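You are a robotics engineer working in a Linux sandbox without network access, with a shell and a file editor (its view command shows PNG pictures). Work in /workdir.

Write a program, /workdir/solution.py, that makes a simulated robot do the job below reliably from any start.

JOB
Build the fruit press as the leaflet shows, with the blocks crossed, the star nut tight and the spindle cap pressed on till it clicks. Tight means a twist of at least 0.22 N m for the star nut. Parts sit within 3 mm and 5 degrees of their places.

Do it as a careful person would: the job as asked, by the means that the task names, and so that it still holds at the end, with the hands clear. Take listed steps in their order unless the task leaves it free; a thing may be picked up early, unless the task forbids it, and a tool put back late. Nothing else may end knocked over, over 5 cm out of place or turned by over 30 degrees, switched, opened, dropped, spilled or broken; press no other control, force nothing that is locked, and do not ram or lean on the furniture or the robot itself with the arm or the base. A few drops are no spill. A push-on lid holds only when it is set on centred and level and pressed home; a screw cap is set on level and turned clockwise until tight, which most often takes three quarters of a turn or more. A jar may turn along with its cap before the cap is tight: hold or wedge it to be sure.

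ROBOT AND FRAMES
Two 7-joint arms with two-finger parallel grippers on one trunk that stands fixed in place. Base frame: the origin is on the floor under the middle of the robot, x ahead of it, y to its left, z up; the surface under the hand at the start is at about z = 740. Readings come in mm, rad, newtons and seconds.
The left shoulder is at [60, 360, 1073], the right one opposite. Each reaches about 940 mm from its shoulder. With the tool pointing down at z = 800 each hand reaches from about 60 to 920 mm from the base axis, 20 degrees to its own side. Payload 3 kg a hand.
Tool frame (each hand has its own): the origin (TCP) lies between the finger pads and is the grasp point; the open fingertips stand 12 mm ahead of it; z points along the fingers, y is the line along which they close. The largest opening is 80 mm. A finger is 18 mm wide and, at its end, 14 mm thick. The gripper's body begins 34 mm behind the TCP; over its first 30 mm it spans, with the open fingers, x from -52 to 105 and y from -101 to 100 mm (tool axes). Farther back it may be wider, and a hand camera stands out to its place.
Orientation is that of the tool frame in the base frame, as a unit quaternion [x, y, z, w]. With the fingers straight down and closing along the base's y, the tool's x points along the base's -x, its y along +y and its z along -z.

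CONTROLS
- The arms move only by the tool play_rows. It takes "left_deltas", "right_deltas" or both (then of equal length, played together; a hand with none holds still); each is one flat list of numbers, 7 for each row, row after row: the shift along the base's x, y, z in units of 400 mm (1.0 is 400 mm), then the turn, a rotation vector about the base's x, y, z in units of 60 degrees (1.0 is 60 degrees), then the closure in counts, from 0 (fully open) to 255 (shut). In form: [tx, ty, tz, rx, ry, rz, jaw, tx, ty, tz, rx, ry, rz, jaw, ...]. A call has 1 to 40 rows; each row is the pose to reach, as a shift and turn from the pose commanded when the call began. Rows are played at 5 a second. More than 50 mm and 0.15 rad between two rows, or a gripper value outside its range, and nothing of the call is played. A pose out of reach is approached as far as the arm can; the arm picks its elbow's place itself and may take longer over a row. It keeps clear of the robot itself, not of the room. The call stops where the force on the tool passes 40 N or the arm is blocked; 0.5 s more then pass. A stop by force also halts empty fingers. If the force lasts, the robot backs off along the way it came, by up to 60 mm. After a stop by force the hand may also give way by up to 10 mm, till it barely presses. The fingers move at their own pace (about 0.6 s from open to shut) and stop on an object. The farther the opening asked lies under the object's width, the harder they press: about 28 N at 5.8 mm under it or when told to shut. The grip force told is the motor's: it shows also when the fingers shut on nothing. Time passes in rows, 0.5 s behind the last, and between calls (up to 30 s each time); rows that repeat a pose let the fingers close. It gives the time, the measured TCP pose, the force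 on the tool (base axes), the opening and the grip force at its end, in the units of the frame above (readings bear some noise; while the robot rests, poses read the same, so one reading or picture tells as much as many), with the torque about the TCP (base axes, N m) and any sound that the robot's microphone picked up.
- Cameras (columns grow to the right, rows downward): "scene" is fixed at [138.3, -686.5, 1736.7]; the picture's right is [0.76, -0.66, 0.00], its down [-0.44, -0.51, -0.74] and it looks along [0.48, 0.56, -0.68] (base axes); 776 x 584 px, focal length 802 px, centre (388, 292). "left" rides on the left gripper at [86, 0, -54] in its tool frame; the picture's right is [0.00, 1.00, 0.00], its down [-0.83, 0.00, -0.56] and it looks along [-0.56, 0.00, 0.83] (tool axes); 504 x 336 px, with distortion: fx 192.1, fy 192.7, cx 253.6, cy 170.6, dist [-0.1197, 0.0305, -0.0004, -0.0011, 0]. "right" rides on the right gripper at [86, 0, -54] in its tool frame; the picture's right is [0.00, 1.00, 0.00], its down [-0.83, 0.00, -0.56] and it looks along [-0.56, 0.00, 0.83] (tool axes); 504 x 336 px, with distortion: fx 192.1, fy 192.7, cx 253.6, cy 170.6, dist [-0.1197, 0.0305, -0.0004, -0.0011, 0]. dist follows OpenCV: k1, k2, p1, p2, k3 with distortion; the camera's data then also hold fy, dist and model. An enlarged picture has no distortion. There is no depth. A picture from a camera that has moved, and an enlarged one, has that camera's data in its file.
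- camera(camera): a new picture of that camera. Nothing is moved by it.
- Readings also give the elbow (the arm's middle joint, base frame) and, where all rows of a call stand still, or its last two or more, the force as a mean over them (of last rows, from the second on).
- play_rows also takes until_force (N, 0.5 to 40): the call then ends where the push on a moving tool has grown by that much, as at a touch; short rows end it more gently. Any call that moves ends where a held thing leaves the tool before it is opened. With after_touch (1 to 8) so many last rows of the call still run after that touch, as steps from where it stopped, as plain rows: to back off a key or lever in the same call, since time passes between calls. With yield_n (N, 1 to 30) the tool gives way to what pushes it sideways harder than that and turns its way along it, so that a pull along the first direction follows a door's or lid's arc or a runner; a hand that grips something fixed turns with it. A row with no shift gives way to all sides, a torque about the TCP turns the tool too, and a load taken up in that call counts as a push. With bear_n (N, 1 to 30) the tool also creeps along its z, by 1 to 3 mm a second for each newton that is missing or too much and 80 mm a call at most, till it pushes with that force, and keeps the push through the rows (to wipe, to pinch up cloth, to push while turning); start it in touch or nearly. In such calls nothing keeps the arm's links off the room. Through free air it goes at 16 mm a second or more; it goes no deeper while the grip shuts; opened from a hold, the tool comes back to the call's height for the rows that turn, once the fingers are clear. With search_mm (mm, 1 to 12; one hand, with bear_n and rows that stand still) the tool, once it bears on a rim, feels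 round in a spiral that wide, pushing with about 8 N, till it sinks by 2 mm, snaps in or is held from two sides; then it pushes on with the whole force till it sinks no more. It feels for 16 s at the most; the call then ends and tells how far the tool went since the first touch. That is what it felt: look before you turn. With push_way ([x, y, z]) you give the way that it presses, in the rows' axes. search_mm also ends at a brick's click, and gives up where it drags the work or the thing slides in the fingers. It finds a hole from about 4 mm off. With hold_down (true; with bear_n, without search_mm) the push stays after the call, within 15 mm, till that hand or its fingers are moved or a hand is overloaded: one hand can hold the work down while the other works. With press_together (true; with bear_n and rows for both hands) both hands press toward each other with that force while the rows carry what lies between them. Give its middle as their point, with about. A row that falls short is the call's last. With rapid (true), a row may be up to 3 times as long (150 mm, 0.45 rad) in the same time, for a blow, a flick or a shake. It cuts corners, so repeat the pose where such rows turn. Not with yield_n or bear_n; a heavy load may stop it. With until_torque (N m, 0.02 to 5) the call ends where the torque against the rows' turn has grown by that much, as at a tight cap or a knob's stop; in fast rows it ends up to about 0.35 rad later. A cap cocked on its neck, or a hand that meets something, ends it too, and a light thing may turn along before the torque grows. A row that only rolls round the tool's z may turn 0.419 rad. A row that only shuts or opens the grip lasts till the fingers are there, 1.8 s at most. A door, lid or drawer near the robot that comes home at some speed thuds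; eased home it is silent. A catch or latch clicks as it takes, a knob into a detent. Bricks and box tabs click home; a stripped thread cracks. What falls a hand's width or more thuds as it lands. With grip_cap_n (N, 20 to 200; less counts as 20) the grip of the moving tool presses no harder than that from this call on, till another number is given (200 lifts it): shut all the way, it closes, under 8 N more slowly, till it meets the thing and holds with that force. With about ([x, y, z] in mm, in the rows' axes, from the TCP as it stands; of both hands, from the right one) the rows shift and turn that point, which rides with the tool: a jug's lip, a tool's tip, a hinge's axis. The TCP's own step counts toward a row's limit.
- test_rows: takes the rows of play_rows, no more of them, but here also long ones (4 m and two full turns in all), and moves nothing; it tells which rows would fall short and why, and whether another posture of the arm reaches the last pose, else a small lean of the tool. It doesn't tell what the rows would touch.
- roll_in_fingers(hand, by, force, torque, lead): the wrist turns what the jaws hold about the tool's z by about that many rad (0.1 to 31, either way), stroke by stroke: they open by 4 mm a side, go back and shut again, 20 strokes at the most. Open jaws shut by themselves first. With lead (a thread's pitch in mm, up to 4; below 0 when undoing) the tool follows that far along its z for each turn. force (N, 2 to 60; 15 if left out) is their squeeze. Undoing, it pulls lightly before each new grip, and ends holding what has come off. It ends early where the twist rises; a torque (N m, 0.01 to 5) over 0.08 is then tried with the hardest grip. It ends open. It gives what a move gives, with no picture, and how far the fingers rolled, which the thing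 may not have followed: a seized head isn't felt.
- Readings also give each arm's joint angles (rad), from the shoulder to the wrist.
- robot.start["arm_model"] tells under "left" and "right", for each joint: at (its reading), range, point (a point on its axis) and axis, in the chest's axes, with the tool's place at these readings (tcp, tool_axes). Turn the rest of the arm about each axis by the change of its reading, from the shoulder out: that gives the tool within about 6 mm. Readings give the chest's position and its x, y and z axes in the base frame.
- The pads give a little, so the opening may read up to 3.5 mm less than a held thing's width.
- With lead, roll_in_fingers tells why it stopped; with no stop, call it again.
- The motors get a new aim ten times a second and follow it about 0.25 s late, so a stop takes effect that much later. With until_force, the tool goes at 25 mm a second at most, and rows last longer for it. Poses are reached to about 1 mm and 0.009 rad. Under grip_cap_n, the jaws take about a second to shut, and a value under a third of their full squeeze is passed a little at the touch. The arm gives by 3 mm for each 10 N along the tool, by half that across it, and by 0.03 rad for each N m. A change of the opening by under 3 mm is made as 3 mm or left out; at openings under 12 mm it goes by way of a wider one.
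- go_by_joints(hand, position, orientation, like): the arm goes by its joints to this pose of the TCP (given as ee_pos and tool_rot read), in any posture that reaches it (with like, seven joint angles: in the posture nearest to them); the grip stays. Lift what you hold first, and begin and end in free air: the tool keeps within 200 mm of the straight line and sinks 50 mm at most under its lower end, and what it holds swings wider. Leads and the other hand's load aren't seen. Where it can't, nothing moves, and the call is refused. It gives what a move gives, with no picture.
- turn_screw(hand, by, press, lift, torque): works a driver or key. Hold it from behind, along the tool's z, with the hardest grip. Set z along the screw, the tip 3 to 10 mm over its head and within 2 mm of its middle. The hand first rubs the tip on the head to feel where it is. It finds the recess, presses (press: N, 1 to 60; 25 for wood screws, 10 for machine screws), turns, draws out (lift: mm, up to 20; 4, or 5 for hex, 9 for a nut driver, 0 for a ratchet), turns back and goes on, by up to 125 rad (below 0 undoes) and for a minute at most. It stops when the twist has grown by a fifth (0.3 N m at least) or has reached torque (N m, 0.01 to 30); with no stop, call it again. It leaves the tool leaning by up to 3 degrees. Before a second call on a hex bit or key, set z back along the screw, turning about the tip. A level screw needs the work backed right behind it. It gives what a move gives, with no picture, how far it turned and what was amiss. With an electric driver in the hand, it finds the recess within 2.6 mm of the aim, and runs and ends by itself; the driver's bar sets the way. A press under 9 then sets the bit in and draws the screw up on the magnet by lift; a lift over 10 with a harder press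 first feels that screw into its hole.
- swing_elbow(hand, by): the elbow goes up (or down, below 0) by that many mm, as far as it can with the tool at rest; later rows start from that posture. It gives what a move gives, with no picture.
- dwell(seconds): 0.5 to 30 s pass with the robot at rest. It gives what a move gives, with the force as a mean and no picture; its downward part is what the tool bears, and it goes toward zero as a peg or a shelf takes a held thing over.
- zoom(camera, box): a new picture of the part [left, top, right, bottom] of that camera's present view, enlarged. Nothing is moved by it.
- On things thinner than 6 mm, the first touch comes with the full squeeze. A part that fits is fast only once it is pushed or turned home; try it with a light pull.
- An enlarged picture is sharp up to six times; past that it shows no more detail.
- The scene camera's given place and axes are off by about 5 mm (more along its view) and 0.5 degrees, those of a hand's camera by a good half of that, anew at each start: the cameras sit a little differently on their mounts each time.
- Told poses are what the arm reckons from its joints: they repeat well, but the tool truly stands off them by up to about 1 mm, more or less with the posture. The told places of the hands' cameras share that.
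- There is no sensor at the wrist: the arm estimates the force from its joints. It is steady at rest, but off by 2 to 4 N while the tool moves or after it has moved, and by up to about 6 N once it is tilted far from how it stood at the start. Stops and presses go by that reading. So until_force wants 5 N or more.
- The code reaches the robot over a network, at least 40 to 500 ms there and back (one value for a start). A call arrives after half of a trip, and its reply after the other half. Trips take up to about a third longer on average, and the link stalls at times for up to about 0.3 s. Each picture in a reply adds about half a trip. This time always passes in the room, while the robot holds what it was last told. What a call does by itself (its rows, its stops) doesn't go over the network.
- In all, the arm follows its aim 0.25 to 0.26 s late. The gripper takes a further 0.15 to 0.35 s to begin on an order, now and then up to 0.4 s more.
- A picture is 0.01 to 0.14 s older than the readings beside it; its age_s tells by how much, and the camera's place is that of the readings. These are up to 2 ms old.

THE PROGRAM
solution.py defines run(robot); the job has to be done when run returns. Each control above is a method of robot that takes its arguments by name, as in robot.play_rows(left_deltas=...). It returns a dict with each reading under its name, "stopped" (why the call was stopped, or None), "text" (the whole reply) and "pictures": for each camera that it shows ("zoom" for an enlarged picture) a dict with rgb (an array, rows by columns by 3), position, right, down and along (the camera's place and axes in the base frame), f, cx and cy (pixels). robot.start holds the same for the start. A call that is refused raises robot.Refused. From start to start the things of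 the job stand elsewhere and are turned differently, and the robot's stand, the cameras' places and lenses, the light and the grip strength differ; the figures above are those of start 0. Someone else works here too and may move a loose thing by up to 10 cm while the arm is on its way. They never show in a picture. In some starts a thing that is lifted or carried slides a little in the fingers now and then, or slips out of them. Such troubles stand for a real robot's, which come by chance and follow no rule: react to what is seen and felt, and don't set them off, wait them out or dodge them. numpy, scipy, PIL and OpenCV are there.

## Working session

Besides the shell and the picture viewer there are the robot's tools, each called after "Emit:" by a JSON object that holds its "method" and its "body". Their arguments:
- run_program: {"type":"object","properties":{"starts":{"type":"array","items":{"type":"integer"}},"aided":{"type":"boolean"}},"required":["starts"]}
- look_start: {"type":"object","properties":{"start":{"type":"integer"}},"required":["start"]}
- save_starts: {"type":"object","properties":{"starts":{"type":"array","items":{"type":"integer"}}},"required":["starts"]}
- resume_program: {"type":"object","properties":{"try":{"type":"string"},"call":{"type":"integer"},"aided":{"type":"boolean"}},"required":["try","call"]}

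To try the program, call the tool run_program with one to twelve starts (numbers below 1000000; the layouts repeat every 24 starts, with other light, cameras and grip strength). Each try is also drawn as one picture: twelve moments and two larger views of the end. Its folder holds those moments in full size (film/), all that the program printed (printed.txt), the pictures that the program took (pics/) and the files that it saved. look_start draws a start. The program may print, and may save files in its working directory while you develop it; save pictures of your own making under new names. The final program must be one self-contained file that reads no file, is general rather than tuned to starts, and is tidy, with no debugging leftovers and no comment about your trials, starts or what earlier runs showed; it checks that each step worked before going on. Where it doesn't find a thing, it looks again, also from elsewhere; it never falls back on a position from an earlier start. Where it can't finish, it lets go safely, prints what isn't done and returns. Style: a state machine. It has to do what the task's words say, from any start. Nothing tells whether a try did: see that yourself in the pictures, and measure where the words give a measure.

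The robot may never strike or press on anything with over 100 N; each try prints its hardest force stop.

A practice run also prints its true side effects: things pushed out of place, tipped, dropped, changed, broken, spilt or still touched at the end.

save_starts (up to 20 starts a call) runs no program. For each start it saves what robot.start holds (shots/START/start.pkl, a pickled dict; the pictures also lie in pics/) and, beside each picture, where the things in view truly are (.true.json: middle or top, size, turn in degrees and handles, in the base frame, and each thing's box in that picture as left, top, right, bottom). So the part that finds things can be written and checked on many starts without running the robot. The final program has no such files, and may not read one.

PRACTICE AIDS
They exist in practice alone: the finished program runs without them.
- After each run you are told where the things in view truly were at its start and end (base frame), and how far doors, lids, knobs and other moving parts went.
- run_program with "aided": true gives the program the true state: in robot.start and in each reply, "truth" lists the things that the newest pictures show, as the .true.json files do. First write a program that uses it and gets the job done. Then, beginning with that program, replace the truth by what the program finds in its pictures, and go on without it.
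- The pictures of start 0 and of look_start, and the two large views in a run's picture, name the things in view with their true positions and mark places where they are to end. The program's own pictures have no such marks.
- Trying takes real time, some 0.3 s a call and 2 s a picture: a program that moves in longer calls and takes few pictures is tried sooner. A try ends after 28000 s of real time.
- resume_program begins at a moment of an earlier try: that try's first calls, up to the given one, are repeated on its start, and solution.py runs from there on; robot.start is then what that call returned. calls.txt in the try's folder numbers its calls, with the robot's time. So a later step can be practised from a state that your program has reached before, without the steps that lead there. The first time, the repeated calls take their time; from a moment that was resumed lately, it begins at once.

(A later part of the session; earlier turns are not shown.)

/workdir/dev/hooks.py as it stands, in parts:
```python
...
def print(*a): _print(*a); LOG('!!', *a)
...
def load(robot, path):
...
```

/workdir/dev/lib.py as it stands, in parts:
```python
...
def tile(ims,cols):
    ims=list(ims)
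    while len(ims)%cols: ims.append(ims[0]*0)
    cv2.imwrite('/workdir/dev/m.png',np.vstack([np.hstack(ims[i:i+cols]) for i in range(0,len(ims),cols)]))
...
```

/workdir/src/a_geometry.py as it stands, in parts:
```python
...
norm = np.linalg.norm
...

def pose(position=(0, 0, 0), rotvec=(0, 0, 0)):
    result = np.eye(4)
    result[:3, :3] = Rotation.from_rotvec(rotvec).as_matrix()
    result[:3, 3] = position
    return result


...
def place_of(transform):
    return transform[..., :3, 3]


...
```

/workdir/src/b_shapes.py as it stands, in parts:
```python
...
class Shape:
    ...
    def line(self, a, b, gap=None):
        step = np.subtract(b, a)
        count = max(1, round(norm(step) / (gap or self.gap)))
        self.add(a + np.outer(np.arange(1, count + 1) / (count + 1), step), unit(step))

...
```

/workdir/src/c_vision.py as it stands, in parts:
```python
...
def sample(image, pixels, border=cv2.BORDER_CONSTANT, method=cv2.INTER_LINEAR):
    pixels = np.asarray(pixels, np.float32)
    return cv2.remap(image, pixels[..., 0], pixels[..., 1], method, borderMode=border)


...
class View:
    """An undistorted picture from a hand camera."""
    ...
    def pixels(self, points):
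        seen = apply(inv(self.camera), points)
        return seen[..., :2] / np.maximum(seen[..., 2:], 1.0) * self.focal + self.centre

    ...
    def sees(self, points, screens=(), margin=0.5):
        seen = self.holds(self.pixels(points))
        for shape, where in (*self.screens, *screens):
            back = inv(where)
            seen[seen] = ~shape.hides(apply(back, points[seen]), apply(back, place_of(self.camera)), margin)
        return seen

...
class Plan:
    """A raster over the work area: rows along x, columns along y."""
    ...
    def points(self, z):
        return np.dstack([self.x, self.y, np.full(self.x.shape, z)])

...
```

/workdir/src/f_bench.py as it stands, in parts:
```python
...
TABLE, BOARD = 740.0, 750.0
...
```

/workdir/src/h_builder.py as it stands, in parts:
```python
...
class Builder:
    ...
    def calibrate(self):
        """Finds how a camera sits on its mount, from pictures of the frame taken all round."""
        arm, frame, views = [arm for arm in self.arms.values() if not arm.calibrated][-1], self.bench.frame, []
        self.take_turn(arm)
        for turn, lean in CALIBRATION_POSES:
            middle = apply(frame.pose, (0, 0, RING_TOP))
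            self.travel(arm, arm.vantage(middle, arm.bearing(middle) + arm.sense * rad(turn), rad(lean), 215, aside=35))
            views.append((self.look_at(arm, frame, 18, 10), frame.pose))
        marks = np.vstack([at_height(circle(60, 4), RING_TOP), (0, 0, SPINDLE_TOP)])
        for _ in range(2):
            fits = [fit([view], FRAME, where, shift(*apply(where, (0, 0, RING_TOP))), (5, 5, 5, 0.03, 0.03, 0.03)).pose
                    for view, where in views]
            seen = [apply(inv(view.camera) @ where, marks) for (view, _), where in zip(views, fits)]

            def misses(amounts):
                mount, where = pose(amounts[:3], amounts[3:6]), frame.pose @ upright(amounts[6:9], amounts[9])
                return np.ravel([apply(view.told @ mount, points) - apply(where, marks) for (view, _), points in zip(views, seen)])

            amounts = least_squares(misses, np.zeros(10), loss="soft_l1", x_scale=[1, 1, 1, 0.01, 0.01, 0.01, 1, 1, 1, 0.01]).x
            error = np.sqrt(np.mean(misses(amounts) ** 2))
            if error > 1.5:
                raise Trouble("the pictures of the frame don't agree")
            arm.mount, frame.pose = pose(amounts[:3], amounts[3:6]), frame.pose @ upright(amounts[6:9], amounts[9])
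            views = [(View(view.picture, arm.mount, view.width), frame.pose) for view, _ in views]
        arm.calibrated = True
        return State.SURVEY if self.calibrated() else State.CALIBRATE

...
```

```bash
cd /workdir; cat dev/s.sh dev/f.sh; for d in runs/029_* runs/033_*; do echo "-- $d: $(grep -m1 -o 'frame.*' $d/log.txt | head -0)"; grep -E '^!! [a-z]|^   examined' $d/log.txt | grep -v -E 'built [0-9]' | cut -c1-130; done
```

```text
#!/bin/bash
# short account of runs
cd /workdir
for d in runs/$1*; do echo "--- $d $(tail -1 $d/printed.txt | cut -c1-100) $(grep -o 'cpu[0-9]*' $d/log.txt | tail -1)"; awk '/^== /{s=$2" "$3} /^!!|EXTRA/{print s, $0}' $d/log.txt | cut -c1-230 | head -${2:-12}; done
R=${R:-026}
g () { awk -v a=$2 -v b=$3 '{if(match($0,/#[0-9]+/)){n=substr($0,RSTART+1,RLENGTH-1)+0} if(n>=a&&n<=b)print}' runs/${R}_start$1/log.txt | cut -c1-${4:-190}; }
h () { g $1 $2 $3 400 | grep -v -E "fit #[0-9]+ frame|== (CHOOSE|RECOVER)" | sed 's/ E\[[^]]*\]//; s/ T\[[^]]*\]//; s/{.until_force.: \([0-9]*\)}/U\1/' | cut -c1-${4:-135}; }
f () { g $1 $2 $3 400 | grep -v -E "fit #|EXTRA|SEAT" | sed 's/ T\[[^]]*\]//; s/{.until_force.: \([0-9]*\)}/U\1/' | cut -c1-${4:-150}; }
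-- runs/029_start36: 
!! pick: the star nut doesn't show where it was
   examined (540.7 186.0 743.6|-12.9 -7.3 120.1)
!! pick: the spindle cap doesn't show where it was
   examined (845.1 166.3 746.3|48.4 4.9 159.3)
-- runs/029_start37: 
-- runs/029_start38: 
!! insert: the left arm stopped on its way: stopped in row 5 (left hand): the held thing left the tool; the commanded pose is now 
!! pick: the left arm stopped on its way: stopped in row 5 (left hand): the held thing left the tool; the commanded pose is now th
   examined (820.7 139.5 750.3|-0.3 0.2 179.8)
!! pick: the left arm stopped on its way: it fell short
!! pick: the left arm stopped on its way: it fell short
!! pick: the left arm stopped on its way: it fell short
!! pick: the left arm stopped on its way: it fell short
!! pick: the left arm stopped on its way: it fell short
!! pick: the left arm stopped on its way: it fell short
!! pick: the left arm stopped on its way: it fell short
!! pick: the left arm stopped on its way: it fell short
!! pick: the left arm stopped on its way: it fell short
!! pick: the left arm stopped on its way: it fell short
!! pick: the left arm stopped on its way: it fell short
!! pick: the left arm stopped on its way: it fell short
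!! pick: the left arm stopped on its way: it fell short
!! pick: the left arm stopped on its way: it fell short
!! pick: the left arm stopped on its way: it fell short
!! pick: the left arm stopped on its way: it fell short
!! pick: the left arm stopped on its way: it fell short
!! pick: the left arm stopped on its way: it fell short
!! pick: the left arm stopped on its way: it fell short
!! pick: the left arm stopped on its way: it fell short
!! pick: the left arm stopped on its way: it fell short
!! pick: the left arm stopped on its way: it fell short
!! pick: the left arm stopped on its way: it fell short
!! pick: the left arm stopped on its way: it fell short
!! pick: the left arm stopped on its way: it fell short
!! pick: the left arm stopped on its way: it fell short
-- runs/029_start39: 
-- runs/029_start40: 
!! pick: the right arm stopped on its way: stopped in row 5 (right hand): the held thing left the tool; the commanded pose is now 
   examined (733.1 -389.8 743.6|-1.0 -0.1 -82.9)
!! insert: the left arm stopped on its way: it fell short
!! verify: the left arm stopped on its way: it fell short
!! pick: the left arm stopped on its way: it fell short
!! pick: the left arm stopped on its way: it fell short
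!! pick: the left arm stopped on its way: it fell short
!! pick: the left arm stopped on its way: it fell short
!! pick: the left arm stopped on its way: it fell short
!! pick: the left arm stopped on its way: it fell short
!! pick: the left arm stopped on its way: it fell short
!! pick: the left arm stopped on its way: it fell short
!! pick: the left arm stopped on its way: it fell short
!! pick: the left arm stopped on its way: it fell short
!! pick: the left arm stopped on its way: it fell short
!! pick: the left arm stopped on its way: it fell short
!! pick: the left arm stopped on its way: it fell short
!! pick: the left arm stopped on its way: it fell short
!! pick: the left arm stopped on its way: it fell short
!! pick: the left arm stopped on its way: it fell short
!! pick: the left arm stopped on its way: it fell short
!! pick: the left arm stopped on its way: it fell short
!! pick: the left arm stopped on its way: it fell short
!! pick: the left arm stopped on its way: it fell short
!! pick: the left arm stopped on its way: it fell short
!! pick: the left arm stopped on its way: it fell short
!! pick: the left arm stopped on its way: it fell short
!! pick: the left arm stopped on its way: it fell short
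!! pick: the left arm stopped on its way: it fell short
!! leave: the left arm stopped on its way: it fell short
!! leave: the left arm stopped on its way: it fell short
!! leave: the left arm stopped on its way: it fell short
!! leave: the left arm stopped on its way: it fell short
!! leave: the left arm stopped on its way: it fell short
!! leave: the left arm stopped on its way: it fell short
!! leave: the left arm stopped on its way: it fell short
!! leave: the left arm stopped on its way: it fell short
-- runs/029_start41: 
!! pick: the star nut doesn't show where it was
   examined (675.6 242.0 744.2|8.9 9.9 -92.8)
-- runs/029_start42: 
!! insert: the left arm stopped on its way: it fell short
!! gauge: the left arm stopped on its way: it fell short
!! gauge: the left arm stopped on its way: it fell short
!! gauge: the left arm stopped on its way: it fell short
!! set_down: the left arm stopped on its way: it fell short
!! set_down: the left arm stopped on its way: it fell short
!! set_down: the left arm stopped on its way: it fell short
!! set_down: the left arm stopped on its way: it fell short
!! set_down: the left arm stopped on its way: it fell short
!! set_down: the left arm stopped on its way: it fell short
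!! set_down: the left arm stopped on its way: it fell short
!! set_down: the left arm stopped on its way: it fell short
!! set_down: the left arm stopped on its way: it fell short
!! set_down: the left arm stopped on its way: it fell short
!! set_down: the left arm stopped on its way: it fell short
!! set_down: the left arm stopped on its way: it fell short
!! set_down: the left arm stopped on its way: it fell short
!! set_down: the left arm stopped on its way: it fell short
!! set_down: the left arm stopped on its way: it fell short
!! set_down: the left arm stopped on its way: it fell short
!! set_down: the left arm stopped on its way: it fell short
!! set_down: the left arm stopped on its way: it fell short
!! set_down: the left arm stopped on its way: it fell short
!! set_down: the left arm stopped on its way: it fell short
!! set_down: the left arm stopped on its way: it fell short
!! set_down: the left arm stopped on its way: it fell short
!! set_down: the left arm stopped on its way: it fell short
!! set_down: the left arm stopped on its way: it fell short
!! set_down: the left arm stopped on its way: it fell short
!! set_down: the left arm stopped on its way: it fell short
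!! set_down: the left arm stopped on its way: it fell short
!! set_down: the left arm stopped on its way: it fell short
!! set_down: the left arm stopped on its way: it fell short
!! set_down: the left arm stopped on its way: it fell short
!! set_down: the left arm stopped on its way: it fell short
!! set_down: the left arm stopped on its way: it fell short
-- runs/029_start43: 
!! pick: the spindle cap doesn't show where it was
!! examine: the spindle cap is not there
   examined (570.3 -33.7 740.8|0.3 -0.4 168.2)
!! no hand can bring a half plate to its place
   examined (807.4 -331.3 744.5|-0.5 0.2 -89.6)
!! no hand can bring a half plate to its place
   examined (807.5 -331.3 744.5|-0.3 0.3 -89.6)
!! set_down: the right arm stopped on its way: stopped in row 5 (right hand): the held thing left the tool; the commanded pose is 
   examined (731.9 -328.3 744.8|-1.0 0.7 -129.6)
!! pick: the star nut doesn't show where it was
   examined (565.6 365.2 743.9|-17.5 -5.3 144.5)
-- runs/029_start44: 
!! slide: the right arm stopped on its way: stopped in row 15 (right hand): the force on the tool passed its limit at 40 N (the re
!! pick: the spindle cap lies otherwise than it seemed
!! pick: the spindle cap lies otherwise than it seemed
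-- runs/029_start45: 
!! pick: the half plate doesn't show where it was
!! examine: the half plate is not there
   examined (736.1 -230.0 743.4|-0.2 0.6 -85.6)
!! pick: the right arm stopped on its way: stopped in row 5 (right hand): the held thing left the tool; the commanded pose is now 
   examined (702.6 -153.4 742.9|-0.0 -0.1 91.5)
-- runs/029_start46: 
!! pick: the fingers met something over the stave
   examined (744.6 438.9 750.5|0.3 0.7 179.7)
!! insert: the right arm stopped on its way: it fell short
!! insert: the right arm stopped on its way: stopped in row 6 (right hand): the held thing left the tool; the commanded pose is no
!! no block is in sight
!! no block is in sight
!! examine: the block is not there
!! no block is in sight
!! no block is in sight
!! no block is in sight
!! no block is in sight
-- runs/029_start47: 
!! pick: the block doesn't show where it was
!! examine: the block is not there
   examined (633.7 -296.2 745.1|-0.2 -0.3 87.5)
-- runs/033_start48: 
!! insert: the stave doesn't go in
!! pick: the block doesn't show where it was
!! examine: the block is not there
   examined (689.8 -182.8 743.6|-0.1 0.0 92.4)
-- runs/033_start49: 
!! set_down: the right arm stopped on its way: stopped in row 8 (right hand): the held thing left the tool; the commanded pose is 
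!! no hand can bring a half plate to its place
   examined (714.2 -226.0 743.6|-0.2 -0.2 106.9)
!! no hand can bring a half plate to its place
!! no hand can bring a half plate to its place
   examined (714.1 -225.9 743.7|-0.4 -0.1 107.1)
!! no hand can bring a half plate to its place
!! no hand can bring a half plate to its place
   examined (714.3 -226.1 743.6|-0.5 -0.2 107.0)
!! no hand can bring a half plate to its place
!! no hand can bring a half plate to its place
   examined (714.1 -226.0 743.5|-0.1 -0.2 106.9)
!! no hand can bring a half plate to its place
!! no hand can bring a half plate to its place
   examined (714.1 -226.0 743.7|-0.3 -0.1 107.1)
!! no hand can bring a half plate to its place
!! no hand can bring a half plate to its place
   examined (714.1 -226.0 743.8|-0.6 -0.2 107.0)
!! no hand can bring a half plate to its place
!! no hand can bring a half plate to its place
   examined (714.2 -226.0 743.5|-0.2 -0.2 107.0)
!! no hand can bring a half plate to its place
-- runs/033_start50: 
!! pick: the star nut doesn't show where it was
!! examine: the star nut is not there
   examined (637.0 279.6 750.9|0.1 -0.0 -143.5)
-- runs/033_start51: 
!! insert: the right arm stopped on its way: stopped in row 5 (right hand): the held thing left the tool; the commanded pose is no
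   examined (729.5 -382.1 743.3|-0.5 0.4 -88.8)
!! pick: the left arm stopped on its way: stopped in row 5 (left hand): the held thing left the tool; the commanded pose is now th
   examined (660.5 178.6 751.4|-0.5 -1.0 -116.8)
!! pick: the spindle cap lies otherwise than it seemed
!! set_down: the spindle cap doesn't show where it was
   examined (611.1 441.1 752.2|-22.0 -88.3 -24.9)
-- runs/033_start52: 
!! insert: the left arm stopped on its way: stopped in row 5 (left hand): the held thing left the tool; the commanded pose is now 
   examined (844.2 383.0 775.9|-74.3 -59.3 59.3)
!! pick: the block doesn't show where it was
!! examine: the block is not there
   examined (745.1 -107.1 743.4|0.2 -0.2 -82.8)
-- runs/033_start53: 
!! pick: the half plate doesn't show where it was
!! examine: the half plate is not there
   examined (728.8 -307.1 745.4|0.3 0.6 -92.6)
-- runs/033_start54: 
-- runs/033_start55: 
!! no hand can bring a star nut to its place
   examined (893.2 167.6 740.4|0.1 0.1 43.5)
!! no hand can bring a star nut to its place
   examined (893.2 167.6 740.3|-0.1 -0.1 133.4)
!! no hand can bring a star nut to its place
   examined (893.2 167.7 740.4|0.1 -0.3 133.4)
!! no hand can bring a star nut to its place
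   examined (893.1 167.5 740.5|0.4 -0.0 133.4)
!! no hand can bring a star nut to its place
   examined (893.3 167.5 740.1|0.1 -0.2 133.4)
!! no hand can bring a star nut to its place
   examined (893.1 167.4 740.4|0.0 -0.0 133.4)
!! no hand can bring a star nut to its place
!! no hand can bring a star nut to its place
   examined (893.3 167.9 740.5|0.2 -0.1 43.5)
!! no hand can bring a star nut to its place
   examined (893.2 167.6 740.6|0.1 -0.1 133.5)
!! no hand can bring a star nut to its place
   examined (893.1 167.8 740.9|0.3 -0.1 133.4)
!! no hand can bring a star nut to its place
   examined (893.2 167.6 740.1|0.1 -0.1 133.4)
!! no hand can bring a star nut to its place
   examined (893.2 167.5 740.1|0.0 -0.2 133.4)
!! no hand can bring a star nut to its place
   examined (893.1 167.7 740.3|0.2 -0.2 133.5)
!! no hand can bring a star nut to its place
-- runs/033_start56: 
!! set_down: the right arm stopped on its way: stopped in row 9 (right hand): the held thing left the tool; the commanded pose is 
   examined (676.3 -297.4 743.1|0.9 0.4 -177.7)
!! insert: the left arm stopped on its way: stopped in row 8 (left hand): the held thing left the tool; the commanded pose is now 
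!! insert: the right arm stopped on its way: stopped in row 7 (right hand): the force on the tool changed by as much as was asked;
-- runs/033_start57: 
!! insert: the right arm stopped on its way: stopped in row 6 (right hand): the held thing left the tool; the commanded pose is no
   examined (724.4 -132.2 740.0|-0.1 -0.6 -66.0)
!! insert: the left arm stopped on its way: stopped in row 6 (left hand): the held thing left the tool; the commanded pose is now 
!! pick: the left arm stopped on its way: stopped in row 5 (left hand): the held thing left the tool; the commanded pose is now th
   examined (817.0 290.2 750.6|4.0 -0.6 176.3)
!! no hand can bring a stave to its place
   examined (855.2 158.0 754.6|-69.9 81.5 -73.1)
!! pick: the stave doesn't show where it was
!! no hand can bring a stave to its place
   examined (855.5 157.7 754.0|-69.9 81.0 -73.2)
!! pick: the stave doesn't show where it was
!! examine: the stave is not there
!! no hand can bring a stave to its place
   examined (855.0 159.3 749.0|-68.3 77.6 -78.1)
!! no hand can bring a stave to its place
!! examine: the stave is not there
!! examine: the stave is not there
!! examine: the stave is not there
!! no hand can bring a stave to its place
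!! examine: the stave is not there
!! examine: the stave is not there
!! no stave is in sight
!! no stave is in sight
-- runs/033_start58: 
-- runs/033_start59: 
!! insert: the right arm stopped on its way: stopped in row 5 (right hand): the held thing left the tool; the commanded pose is no
   examined (737.9 -284.1 744.1|-1.0 0.2 -86.5)
!! insert: the right arm stopped on its way: stopped in row 4 (right hand): the held thing left the tool; the commanded pose is no
   examined (719.3 -284.1 743.9|-0.9 0.1 -68.9)
!! no hand can bring a half plate to its place
   examined (824.2 -277.1 743.8|-0.6 0.4 -88.4)
!! no hand can bring a half plate to its place
   examined (824.2 -277.1 744.0|-0.5 0.5 -88.5)
!! gauge: the left arm stopped on its way: stopped in row 9 (left hand): the held thing left the tool; the commanded pose is now t
   examined (556.4 251.2 764.6|-127.1 -0.4 -127.3)
!! pick: the right arm stopped on its way: stopped in row 5 (right hand): the held thing left the tool; the commanded pose is now 
   examined (716.9 -152.9 744.2|0.2 -0.2 -89.1)
!! pick: the washer doesn't show where it was
!! examine: the washer is not there
!! no hand can bring a washer to its place
   examined (861.4 345.1 740.3|-0.2 -0.0 2.2)
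!! no hand can bring a washer to its place
!! no hand can bring a washer to its place
   examined (861.5 345.0 739.9|-0.7 -0.3 -9.1)
!! no hand can bring a washer to its place
!! no hand can bring a washer to its place
   examined (861.5 344.9 740.0|-0.3 -0.1 2.2)
!! no hand can bring a washer to its place
!! no hand can bring a washer to its place
   examined (861.4 345.1 740.3|0.0 0.1 3.4)
!! no hand can bring a washer to its place
!! no hand can bring a washer to its place
   examined (861.4 344.8 740.0|-0.6 -0.1 -13.1)
```

View /workdir/start0/pics/000_scene.png

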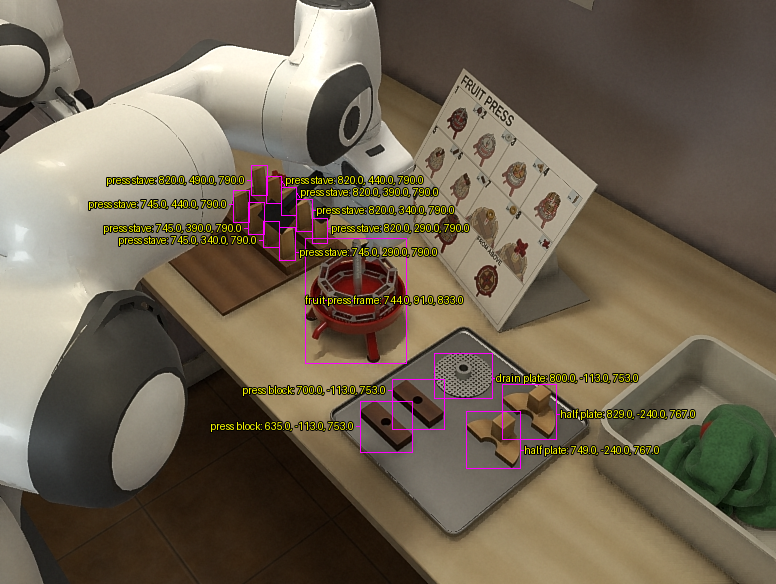

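```bash
cd /workdir; sed -n 1,256p src/b_shapes.py | grep -n -A28 "^def frame_shape\|^def rack_shape\|^def palm_shape\|^def bracket_shape" | cut -d- -f2- | head -120; grep -n "^FEET\|^SPOUT\|^RACK_\|^FLOOR" src/b_shapes.py
```

```text
124:def frame_shape():
    """The frame; its spout points along -y."""
    shape, slant = Shape(gap=4.0), np.tan(PI / 10)
    inner, near, far, outer, half = 49.83, 52.17, 61.16, 63.45, 14.6
    for angle in np.arange(10) * PI / 5:
        def side(radius):
            return turned([(radius, -radius * slant), (radius, radius * slant)], angle)
        slot = turned(rectangle(near, far, -half, half), angle)
        shape.path(slot, RING_TOP, closed=True)
        shape.path(side(inner), RING_TOP)
        shape.path(side(outer), RING_TOP)
        for foot, top in ((RING_TOP - 10, RING_TOP), (FLOOR, LOWER_RING_TOP)):
            shape.fill([*side(inner), *side(near)[::-1]], foot, top)
            shape.fill([*side(far), *side(outer)[::-1]], foot, top)
            shape.fill([slot[3], slot[2], *turned(slot[[1, 0]], PI / 5)], foot, top)
    for angle in -PI / 2 + np.arange(5) * 2 * PI / 5:
        shape.fill(turned(rectangle(62, 67.9, -3.9, 3.9), angle), FLOOR, RING_TOP)
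    shape.arc(PAN_RADIUS, 75)
    shape.fill(circle(PAN_RADIUS, 20), 50, FLOOR)
    shape.pieces.append((circle(PAN_RADIUS, 20), FLOOR, 75))
    shape.fill(rectangle(-6, 6, -110, -75), 40, 60)
    for foot in FEET:
        shape.fill(foot + circle(11, 8), 0, 20)
    shape.fill(circle(6.9, 12), FLOOR, SPINDLE_TOP - 1.5)
    shape.barrels.append((7.05, SPINDLE_TOP - 40, SPINDLE_TOP - 3))
    shape.gap = 2.0
    shape.arc(5.5, SPINDLE_TOP)
    return shape

-
223:def rack_shape(loaded=False):
    """The board and its two bars; the origin is under the middle of the ten staves."""
    shape = Shape(gap=8.0)
    board = rectangle(-204, 79, -129, 129)
    shape.path(board, 0, closed=True)
    shape.pieces.append((board, -10, 0))
    for row in (-37.5, 37.5):
        bar = rectangle(row - 23, row + 23, -126, 126)
        shape.path(bar, 20, closed=True)
        shape.fill(bar, 0, 20)
    shape.gap = 4.0
    for slot in RACK_SLOTS if loaded else ():
        shape.prism(rectangle(-14, 14, -4, 4) + place_of(slot)[:2], 20, 80)
    return shape


239:def palm_shape():
    """The gripper's body from the side: its x and y are the tool's x and z."""
    shape = Shape()
    flank = np.array([(17, -34), (20, -48), (25, -85), (27, -108)])
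    shape.fill([*flank, *(flank[::-1] * (-1, 1))], -101, 101)
    shape.fill(rectangle(-52, -20, -83, -46), -17, 17)
    return shape


248:def bracket_shape():
    """The hand camera on its bracket and the wrist, in the palm's axes."""
    shape = Shape()
    shape.fill([(75, -62), (96, -50), (110, -70), (90, -84)], -22, 22)
    shape.fill([(25, -93), (82, -70), (88, -84), (25, -108)], -15, 15)
    shape.fill(rectangle(-45, 45, -260, -110), -40, 40)
    return shape


118:FLOOR, RING_TOP, SPINDLE_TOP = 59.5, 113.5, 186.3
120:FEET = np.array([turned((FOOT_RADIUS, 0), rad(angle)) for angle in (90, 210, 330)])
121:SPOUT = np.array([(0, -reach, 55) for reach in (90, 95, 100, 105)])
219:RACK_SLOTS = [shift(row, 50.0 * place) for row in (-37.5, 37.5) for place in range(-2, 3)]
220:RACK_SPOTS = np.array([(row, y, 20.0) for row in (-37.5, 37.5) for y in (-75, -25, 25, 75)])
```

```bash
cd /workdir; ls shots | head -30 | tr '\n' ' '; ls shots/0 shots/0/pics; python - <<'E'
import json,glob
for s in range(24):
    fs=glob.glob(f'shots/{s}/pics/*scene*.true.json')
    if not fs: continue
    d=json.load(open(fs[0]))
    if s==0: print(str(d)[:600]); print({t.get('name') for t in (d if isinstance(d,list) else d.get('things',[]))})
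E
grep -n -i "leaflet" src/*.py
```

```text
0 1 10 11 2 3 4 5 6 7 8 9 shots/0:
pics
start.pkl

shots/0/pics:
000_left.json
000_left.png
000_left.true.json
000_right.json
000_right.png
000_right.true.json
000_scene.json
000_scene.png
000_scene.true.json
{'time_s': 0.0, 'things': [{'name': 'fruit press frame', 'centre': [744.0, 91.0, 833.0], 'size': [171.0, 204.0, 186.0], 'yaw': -83.0, 'tilt': 0, 'foot_top_z': [740.0, 926.0], 'box': [305, 238, 406, 363]}, {'name': 'press stave', 'centre': [820.0, 490.0, 790.0], 'size': [28.0, 8.0, 80.0], 'yaw': 0.0, 'tilt': 0, 'foot_top_z': [750.0, 830.0], 'box': [251, 165, 267, 195]}, {'name': 'press stave', 'centre': [820.0, 440.0, 790.0], 'size': [28.0, 8.0, 80.0], 'yaw': 0.0, 'tilt': 0, 'foot_top_z': [750.0, 830.0], 'box': [266, 176, 281, 203]}, {'name': 'press stave', 'centre': [820.0, 390.0, 790.0], 'siz
{'half plate', 'press stave', 'fruit press frame', 'press block', 'drain plate'}
src/a_geometry.py:1:"""Builds the fruit press of the leaflet with two arms and their hand cameras.
src/e_parts.py:2:# The parts and the leaflet's steps
src/e_parts.py:136:    number: int             # in the leaflet; steps of one number may be taken in any order
```

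```bash
cd /workdir; ls runs/033_start55; ls runs/033_start55/ov | head -8; cd dev; cat v6.py
```

```text
calls.txt
film
film.png
log.txt
ov
pics
printed.txt
solution.py
st
0006.pkl
0008.pkl
0013.pkl
0015.pkl
0018.jpg
0018.pkl
0020.jpg
0020.pkl
import cv2,numpy as np,sys
r=sys.argv[1];ims=[cv2.resize(cv2.imread('/workdir/runs/%s/ov/%04d.jpg'%(r,int(n))),(756,504)) for n in sys.argv[2:]]
c=2 if len(ims)<=4 else 3
if c==3: ims=[cv2.resize(i,(600,400),interpolation=cv2.INTER_AREA) for i in ims]
while len(ims)%c: ims.append(ims[0]*0)
cv2.imwrite('/workdir/dev/m.png',np.vstack([np.hstack(ims[i:i+c]) for i in range(0,len(ims),c)]))
```

```bash
cd /workdir/dev; export OMP_NUM_THREADS=1; cat > o1.py <<'E'
from lib import *
# orthographic table maps from the first survey views
ims=[]
for run in sys.argv[1:]:
    fs=sorted(glob.glob('/workdir/runs/%s/ov/*.pkl'%run))[:4]
    pl=Plan((480,-560),(1200,760),2.0);acc=np.zeros((*pl.x.shape,3));best=np.full(pl.x.shape,1e9)
    for f in fs:
        v=View(*pickle.load(open(f,'rb')));p=pl.points(TABLE);px=v.pixels(p);d=norm(p-place_of(v.camera),axis=2);ok=v.sees(p.reshape(-1,3)).reshape(d.shape)&(d<best)
        acc[ok]=sample(v.image,px)[ok];best[ok]=d[ok]
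    im=np.ascontiguousarray(acc[::-1,::-1,::-1].astype(np.uint8))
    for x in range(500,1200,100): r=int((1200-x)/2);cv2.line(im,(0,r),(im.shape[1],r),(255,255,0),1) if x in(900,1000) else None;cv2.putText(im,str(x),(0,r),0,.4,(0,255,255))
    for y in range(-500,760,100): c=int((760-y)/2);cv2.putText(im,str(y),(c-10,10),0,.35,(0,255,255))
    cv2.putText(im,run,(300,350),0,.5,(255,255,255));ims.append(im)
tile(ims,2)
E
python o1.py 033_start55 033_start59 033_start56 033_start57 033_start48 033_start49
```

```text
(no output)
```

View /workdir/dev/m.png

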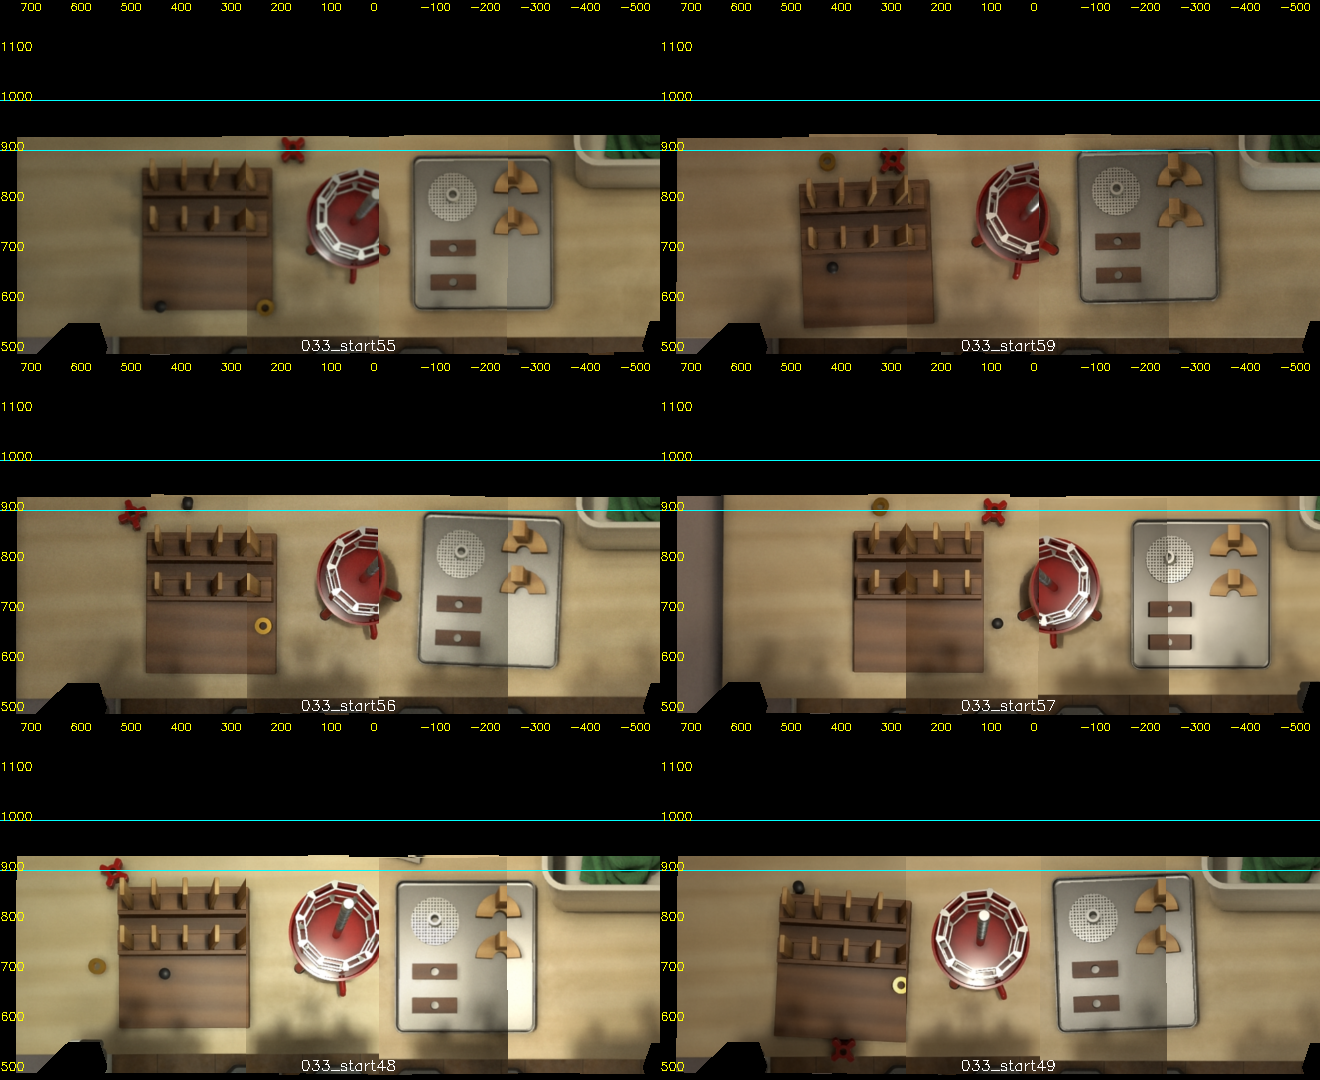

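```bash
cd /workdir/dev; export OMP_NUM_THREADS=1; cat > o2.py <<'E'
from lib import *
import json
ims=[]
for s in range(12):
    st=pickle.load(open(f'../shots/{s}/start.pkl','rb'));p=st['pictures']['scene']
    tr=json.load(open(f'../shots/{s}/pics/000_scene.true.json'))['things'];F=[t for t in tr if 'frame' in t['name']][0]['centre']
    R=np.stack([p[k] for k in('right','down','along')],1)
    pl=Plan((800,F[1]-330),(1250,F[1]+330),2.0);q=(pl.points(TABLE)-p['position'])@R;px=q[...,:2]/q[...,2:]*p['f']+(p['cx'],p['cy'])
    im=np.ascontiguousarray(sample(np.asarray(p['rgb']),px)[::-1,::-1,::-1])
    for x in (900,950,1000): r=int((1250-x)/2);cv2.line(im,(0,r),(im.shape[1],r),(255,255,0),1)
    for y in (-200,-100,0,100,200): c=int((330-y)/2);cv2.line(im,(c,0),(c,im.shape[0]),(255,255,0),1)
    cv2.putText(im,'%d %s'%(s,F[:2]),(5,220),0,.5,(0,255,255));ims.append(im)
tile(ims,4)
E
python o2.py; python - <<'E'
import pickle,numpy as np
p=pickle.load(open('/workdir/shots/0/start.pkl','rb'))['pictures']['scene'];R=np.stack([p[k] for k in('right','down','along')],1);o=np.array(p['position'])
ray=lambda u,v:R@[(u-p['cx'])/p['f'],(v-p['cy'])/p['f'],1]
at=lambda u,v,z:o+ray(u,v)*(z-o[2])/ray(u,v)[2]
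print(at(498,330,742).round(),at(590,299,742).round(),at(413,254,742).round())
for z in (900,930,960,990): print(z,at(597,182,z).round(),at(463,70,z).round())
E
```

```text
[930. -67. 742.] [1114. -122.  742.] [957. 184. 742.]
900 [1216.  -22.  900.] [1337.  443.  900.]
930 [1177.  -46.  930.] [1294.  402.  930.]
960 [1139.  -70.  960.] [1251.  362.  960.]
990 [1100.  -94.  990.] [1208.  321.  990.]
```

View /workdir/dev/m.png

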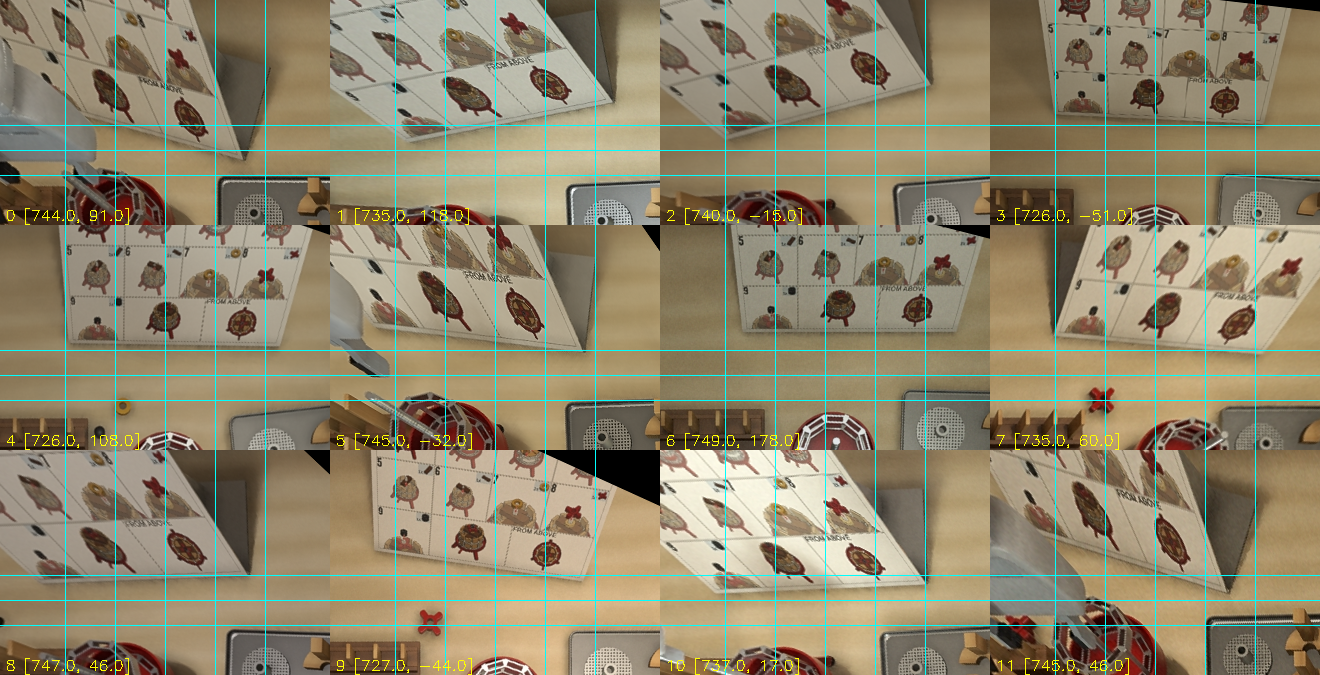

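```bash
cd /workdir/dev; export OMP_NUM_THREADS=1 OPENBLAS_NUM_THREADS=1; cat ed.py; sed -n 1,116p ../src/b_shapes.py
```

```text
def ed(f,*pairs):
    import glob
    p=glob.glob('/workdir/src/'+f+'_*.py')[0];s=open(p).read()
    for a,b in zip(pairs[::2],pairs[1::2]):
        assert s.count(a)==1,(s.count(a),a)
        s=s.replace(a,b)
    open(p,'w').write(s)
def method(f,name,text):
    """replace a def (any indent) by text"""
    import glob,re
    p=glob.glob('/workdir/src/'+f+'_*.py')[0];L=open(p).read().split('\n')
    i=[k for k,l in enumerate(L) if re.match(r'\s*def '+name+r'\(',l)];assert len(i)==1,(name,i);i=i[0]
    ind=len(L[i])-len(L[i].lstrip());j=i+1
    while j<len(L) and (not L[j].strip() or len(L[j])-len(L[j].lstrip())>ind): j+=1
    while not L[j-1].strip(): j-=1
    L[i:j]=text.strip('\n').split('\n') if text.strip() else []
    open(p,'w').write('\n'.join(L))
# ---------------------------------------------------------------------------------------------
# Shapes: each part in its own axes, z up from its foot

class Shape:
    """The edges by which a thing is known in a picture, and the convex pieces that it fills."""

    def __init__(self, gap=3.0):
        self.gap = gap
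        self.points, self.tangents = np.empty((0, 3)), np.empty((0, 3))
        self.soft = []          # which points lie on edges so round that they only show in outline
        self.barrels = []       # radius, foot and top of upright cylinders, known by their outline
        self.pieces = []        # corners, foot and top of prisms
        self.planes = []        # the same as normals and offsets

    def add(self, points, tangents):
        self.points = np.vstack([self.points, points])
        self.tangents = np.vstack([self.tangents, np.broadcast_to(tangents, np.shape(points))])

    def line(self, a, b, gap=None):
        step = np.subtract(b, a)
        count = max(1, round(norm(step) / (gap or self.gap)))
        self.add(a + np.outer(np.arange(1, count + 1) / (count + 1), step), unit(step))

    def path(self, corners, z, closed=False):
        corners = at_height(corners, z)
        for a, b in zip(corners, np.roll(corners, -1, axis=0) if closed else corners[1:]):
            self.line(a, b)

    def arc(self, radius, z, start=0.0, end=2 * PI, centre=(0, 0)):
        ways = circle(1.0, max(2, round(radius * (end - start) / self.gap)), start, end)
        self.add(at_height(centre + radius * ways, z), at_height(turned(ways, PI / 2), 0))

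    def fill(self, corners, foot, top, bevel=0.0):
        corners = np.asarray(corners, float)
        normals = outward(corners)
        offsets = (normals * corners).sum(1)
        faces = [(at_height(normals, 0), offsets), ([(0, 0, 1), (0, 0, -1)], [top, -foot])]
        if bevel:
            faces += [(at_height(normals, way) / np.sqrt(2), (offsets - bevel + way * z) / np.sqrt(2))
                      for way, z in ((1, top), (-1, foot))]
        self.pieces.append((corners, foot, top))
        self.planes.append(tuple(np.concatenate(half) for half in zip(*faces)))

    def fill_ring(self, inner, outer, foot, top, count=16, start=0.0, end=2 * PI):
        step = (end - start) / count
        for angle in start + step * np.arange(count):
            a, b = turned((1, 0), angle), turned((1, 0), angle + step)
            near = inner / np.cos(step / 2)
            self.fill([near * a, outer * a, outer * b, near * b], foot, top)

    def prism(self, corners, foot, top):
        for z in (foot, top):
            self.path(corners, z, closed=True)
        for corner in corners:
            self.line((*corner, foot), (*corner, top))
        self.fill(corners, foot, top)

    def rounded_prism(self, corners, foot, top, bevel):
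        first = len(self.points)
        normals = outward(corners)
        mitres = normals + np.roll(normals, 1, axis=0)
        inset = corners - 2 * bevel * mitres / np.square(mitres).sum(1, keepdims=True)
        for z, loop in ((foot, inset), (foot + bevel, corners), (top - bevel, corners), (top, inset)):
            self.path(loop, z, closed=True)
        for corner in corners:
            self.line((*corner, foot + bevel), (*corner, top - bevel), gap=3.0)
        self.fill(corners, foot, top, bevel)
        self.soft += range(first, len(self.points))

    def tube(self, inner, outer, foot, top):
        for z in (foot, top):
            self.arc(outer, z)
        self.arc(inner, top)
        self.barrels.append((outer, foot, top))
        self.fill_ring(inner, outer, foot, top)

    def edges(self, eye):
        """Points and tangents of the edges and outlines that an eye at this place sees."""
        points, tangents = [self.points], [self.tangents]
        for radius, foot, top in self.barrels:
            heights = np.linspace(foot, top, round((top - foot) / self.gap) + 3)[1:-1]
            if norm(eye[:2]) > 1.5 * radius:
                for sense in (-1, 1):
                    spot = turned(radius * unit(eye[:2]), sense * np.arccos(radius / norm(eye[:2])))
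                    points.append(np.c_[np.tile(spot, (len(heights), 1)), heights])
                    tangents.append(np.tile((0.0, 0.0, 1.0), (len(heights), 1)))
        points, tangents = np.vstack(points), np.vstack(tangents)
        hidden = self.hides(points, eye)
        hidden[self.soft] |= self.hides(points[self.soft], 2 * points[self.soft] - eye)
        return points[~hidden], tangents[~hidden]

    def hides(self, points, eye, margin=-0.25):
        """Which points lie behind or inside this shape, grown by the margin."""
        hidden = np.zeros(len(points), bool)
        for normals, offsets in self.planes:
            room, rate = offsets + margin - points @ normals.T, (eye - points) @ normals.T
            share = room / np.where(abs(rate) < 1e-9, 1e-9, rate)
            enter = np.where(rate < 0, share, 0.0).max(1)
            hidden |= np.maximum(enter, 0.0) < np.minimum(np.where(rate >= 0, share, 1.0).min(1), 1.0)
        return hidden

    def skin(self, gap=6.0):
        """Points all over the pieces."""
        points = []
        for corners, foot, top in self.pieces:
            rim = np.vstack([np.linspace(a, b, int(norm(b - a) / gap) + 1, endpoint=False)
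                             for a, b in zip(corners, np.roll(corners, -1, axis=0))])
            points += [at_height(rim, z) for z in np.linspace(foot, top, int((top - foot) / gap) + 2)]
        return np.vstack(points)

    @property
    def bounds(self):
        """The eight corners of the box round the shape."""
        corners = np.vstack([at_height(corners, z) for corners, *heights in self.pieces for z in heights])
        return np.array(np.meshgrid(*np.c_[corners.min(0), corners.max(0)])).reshape(3, -1).T
```

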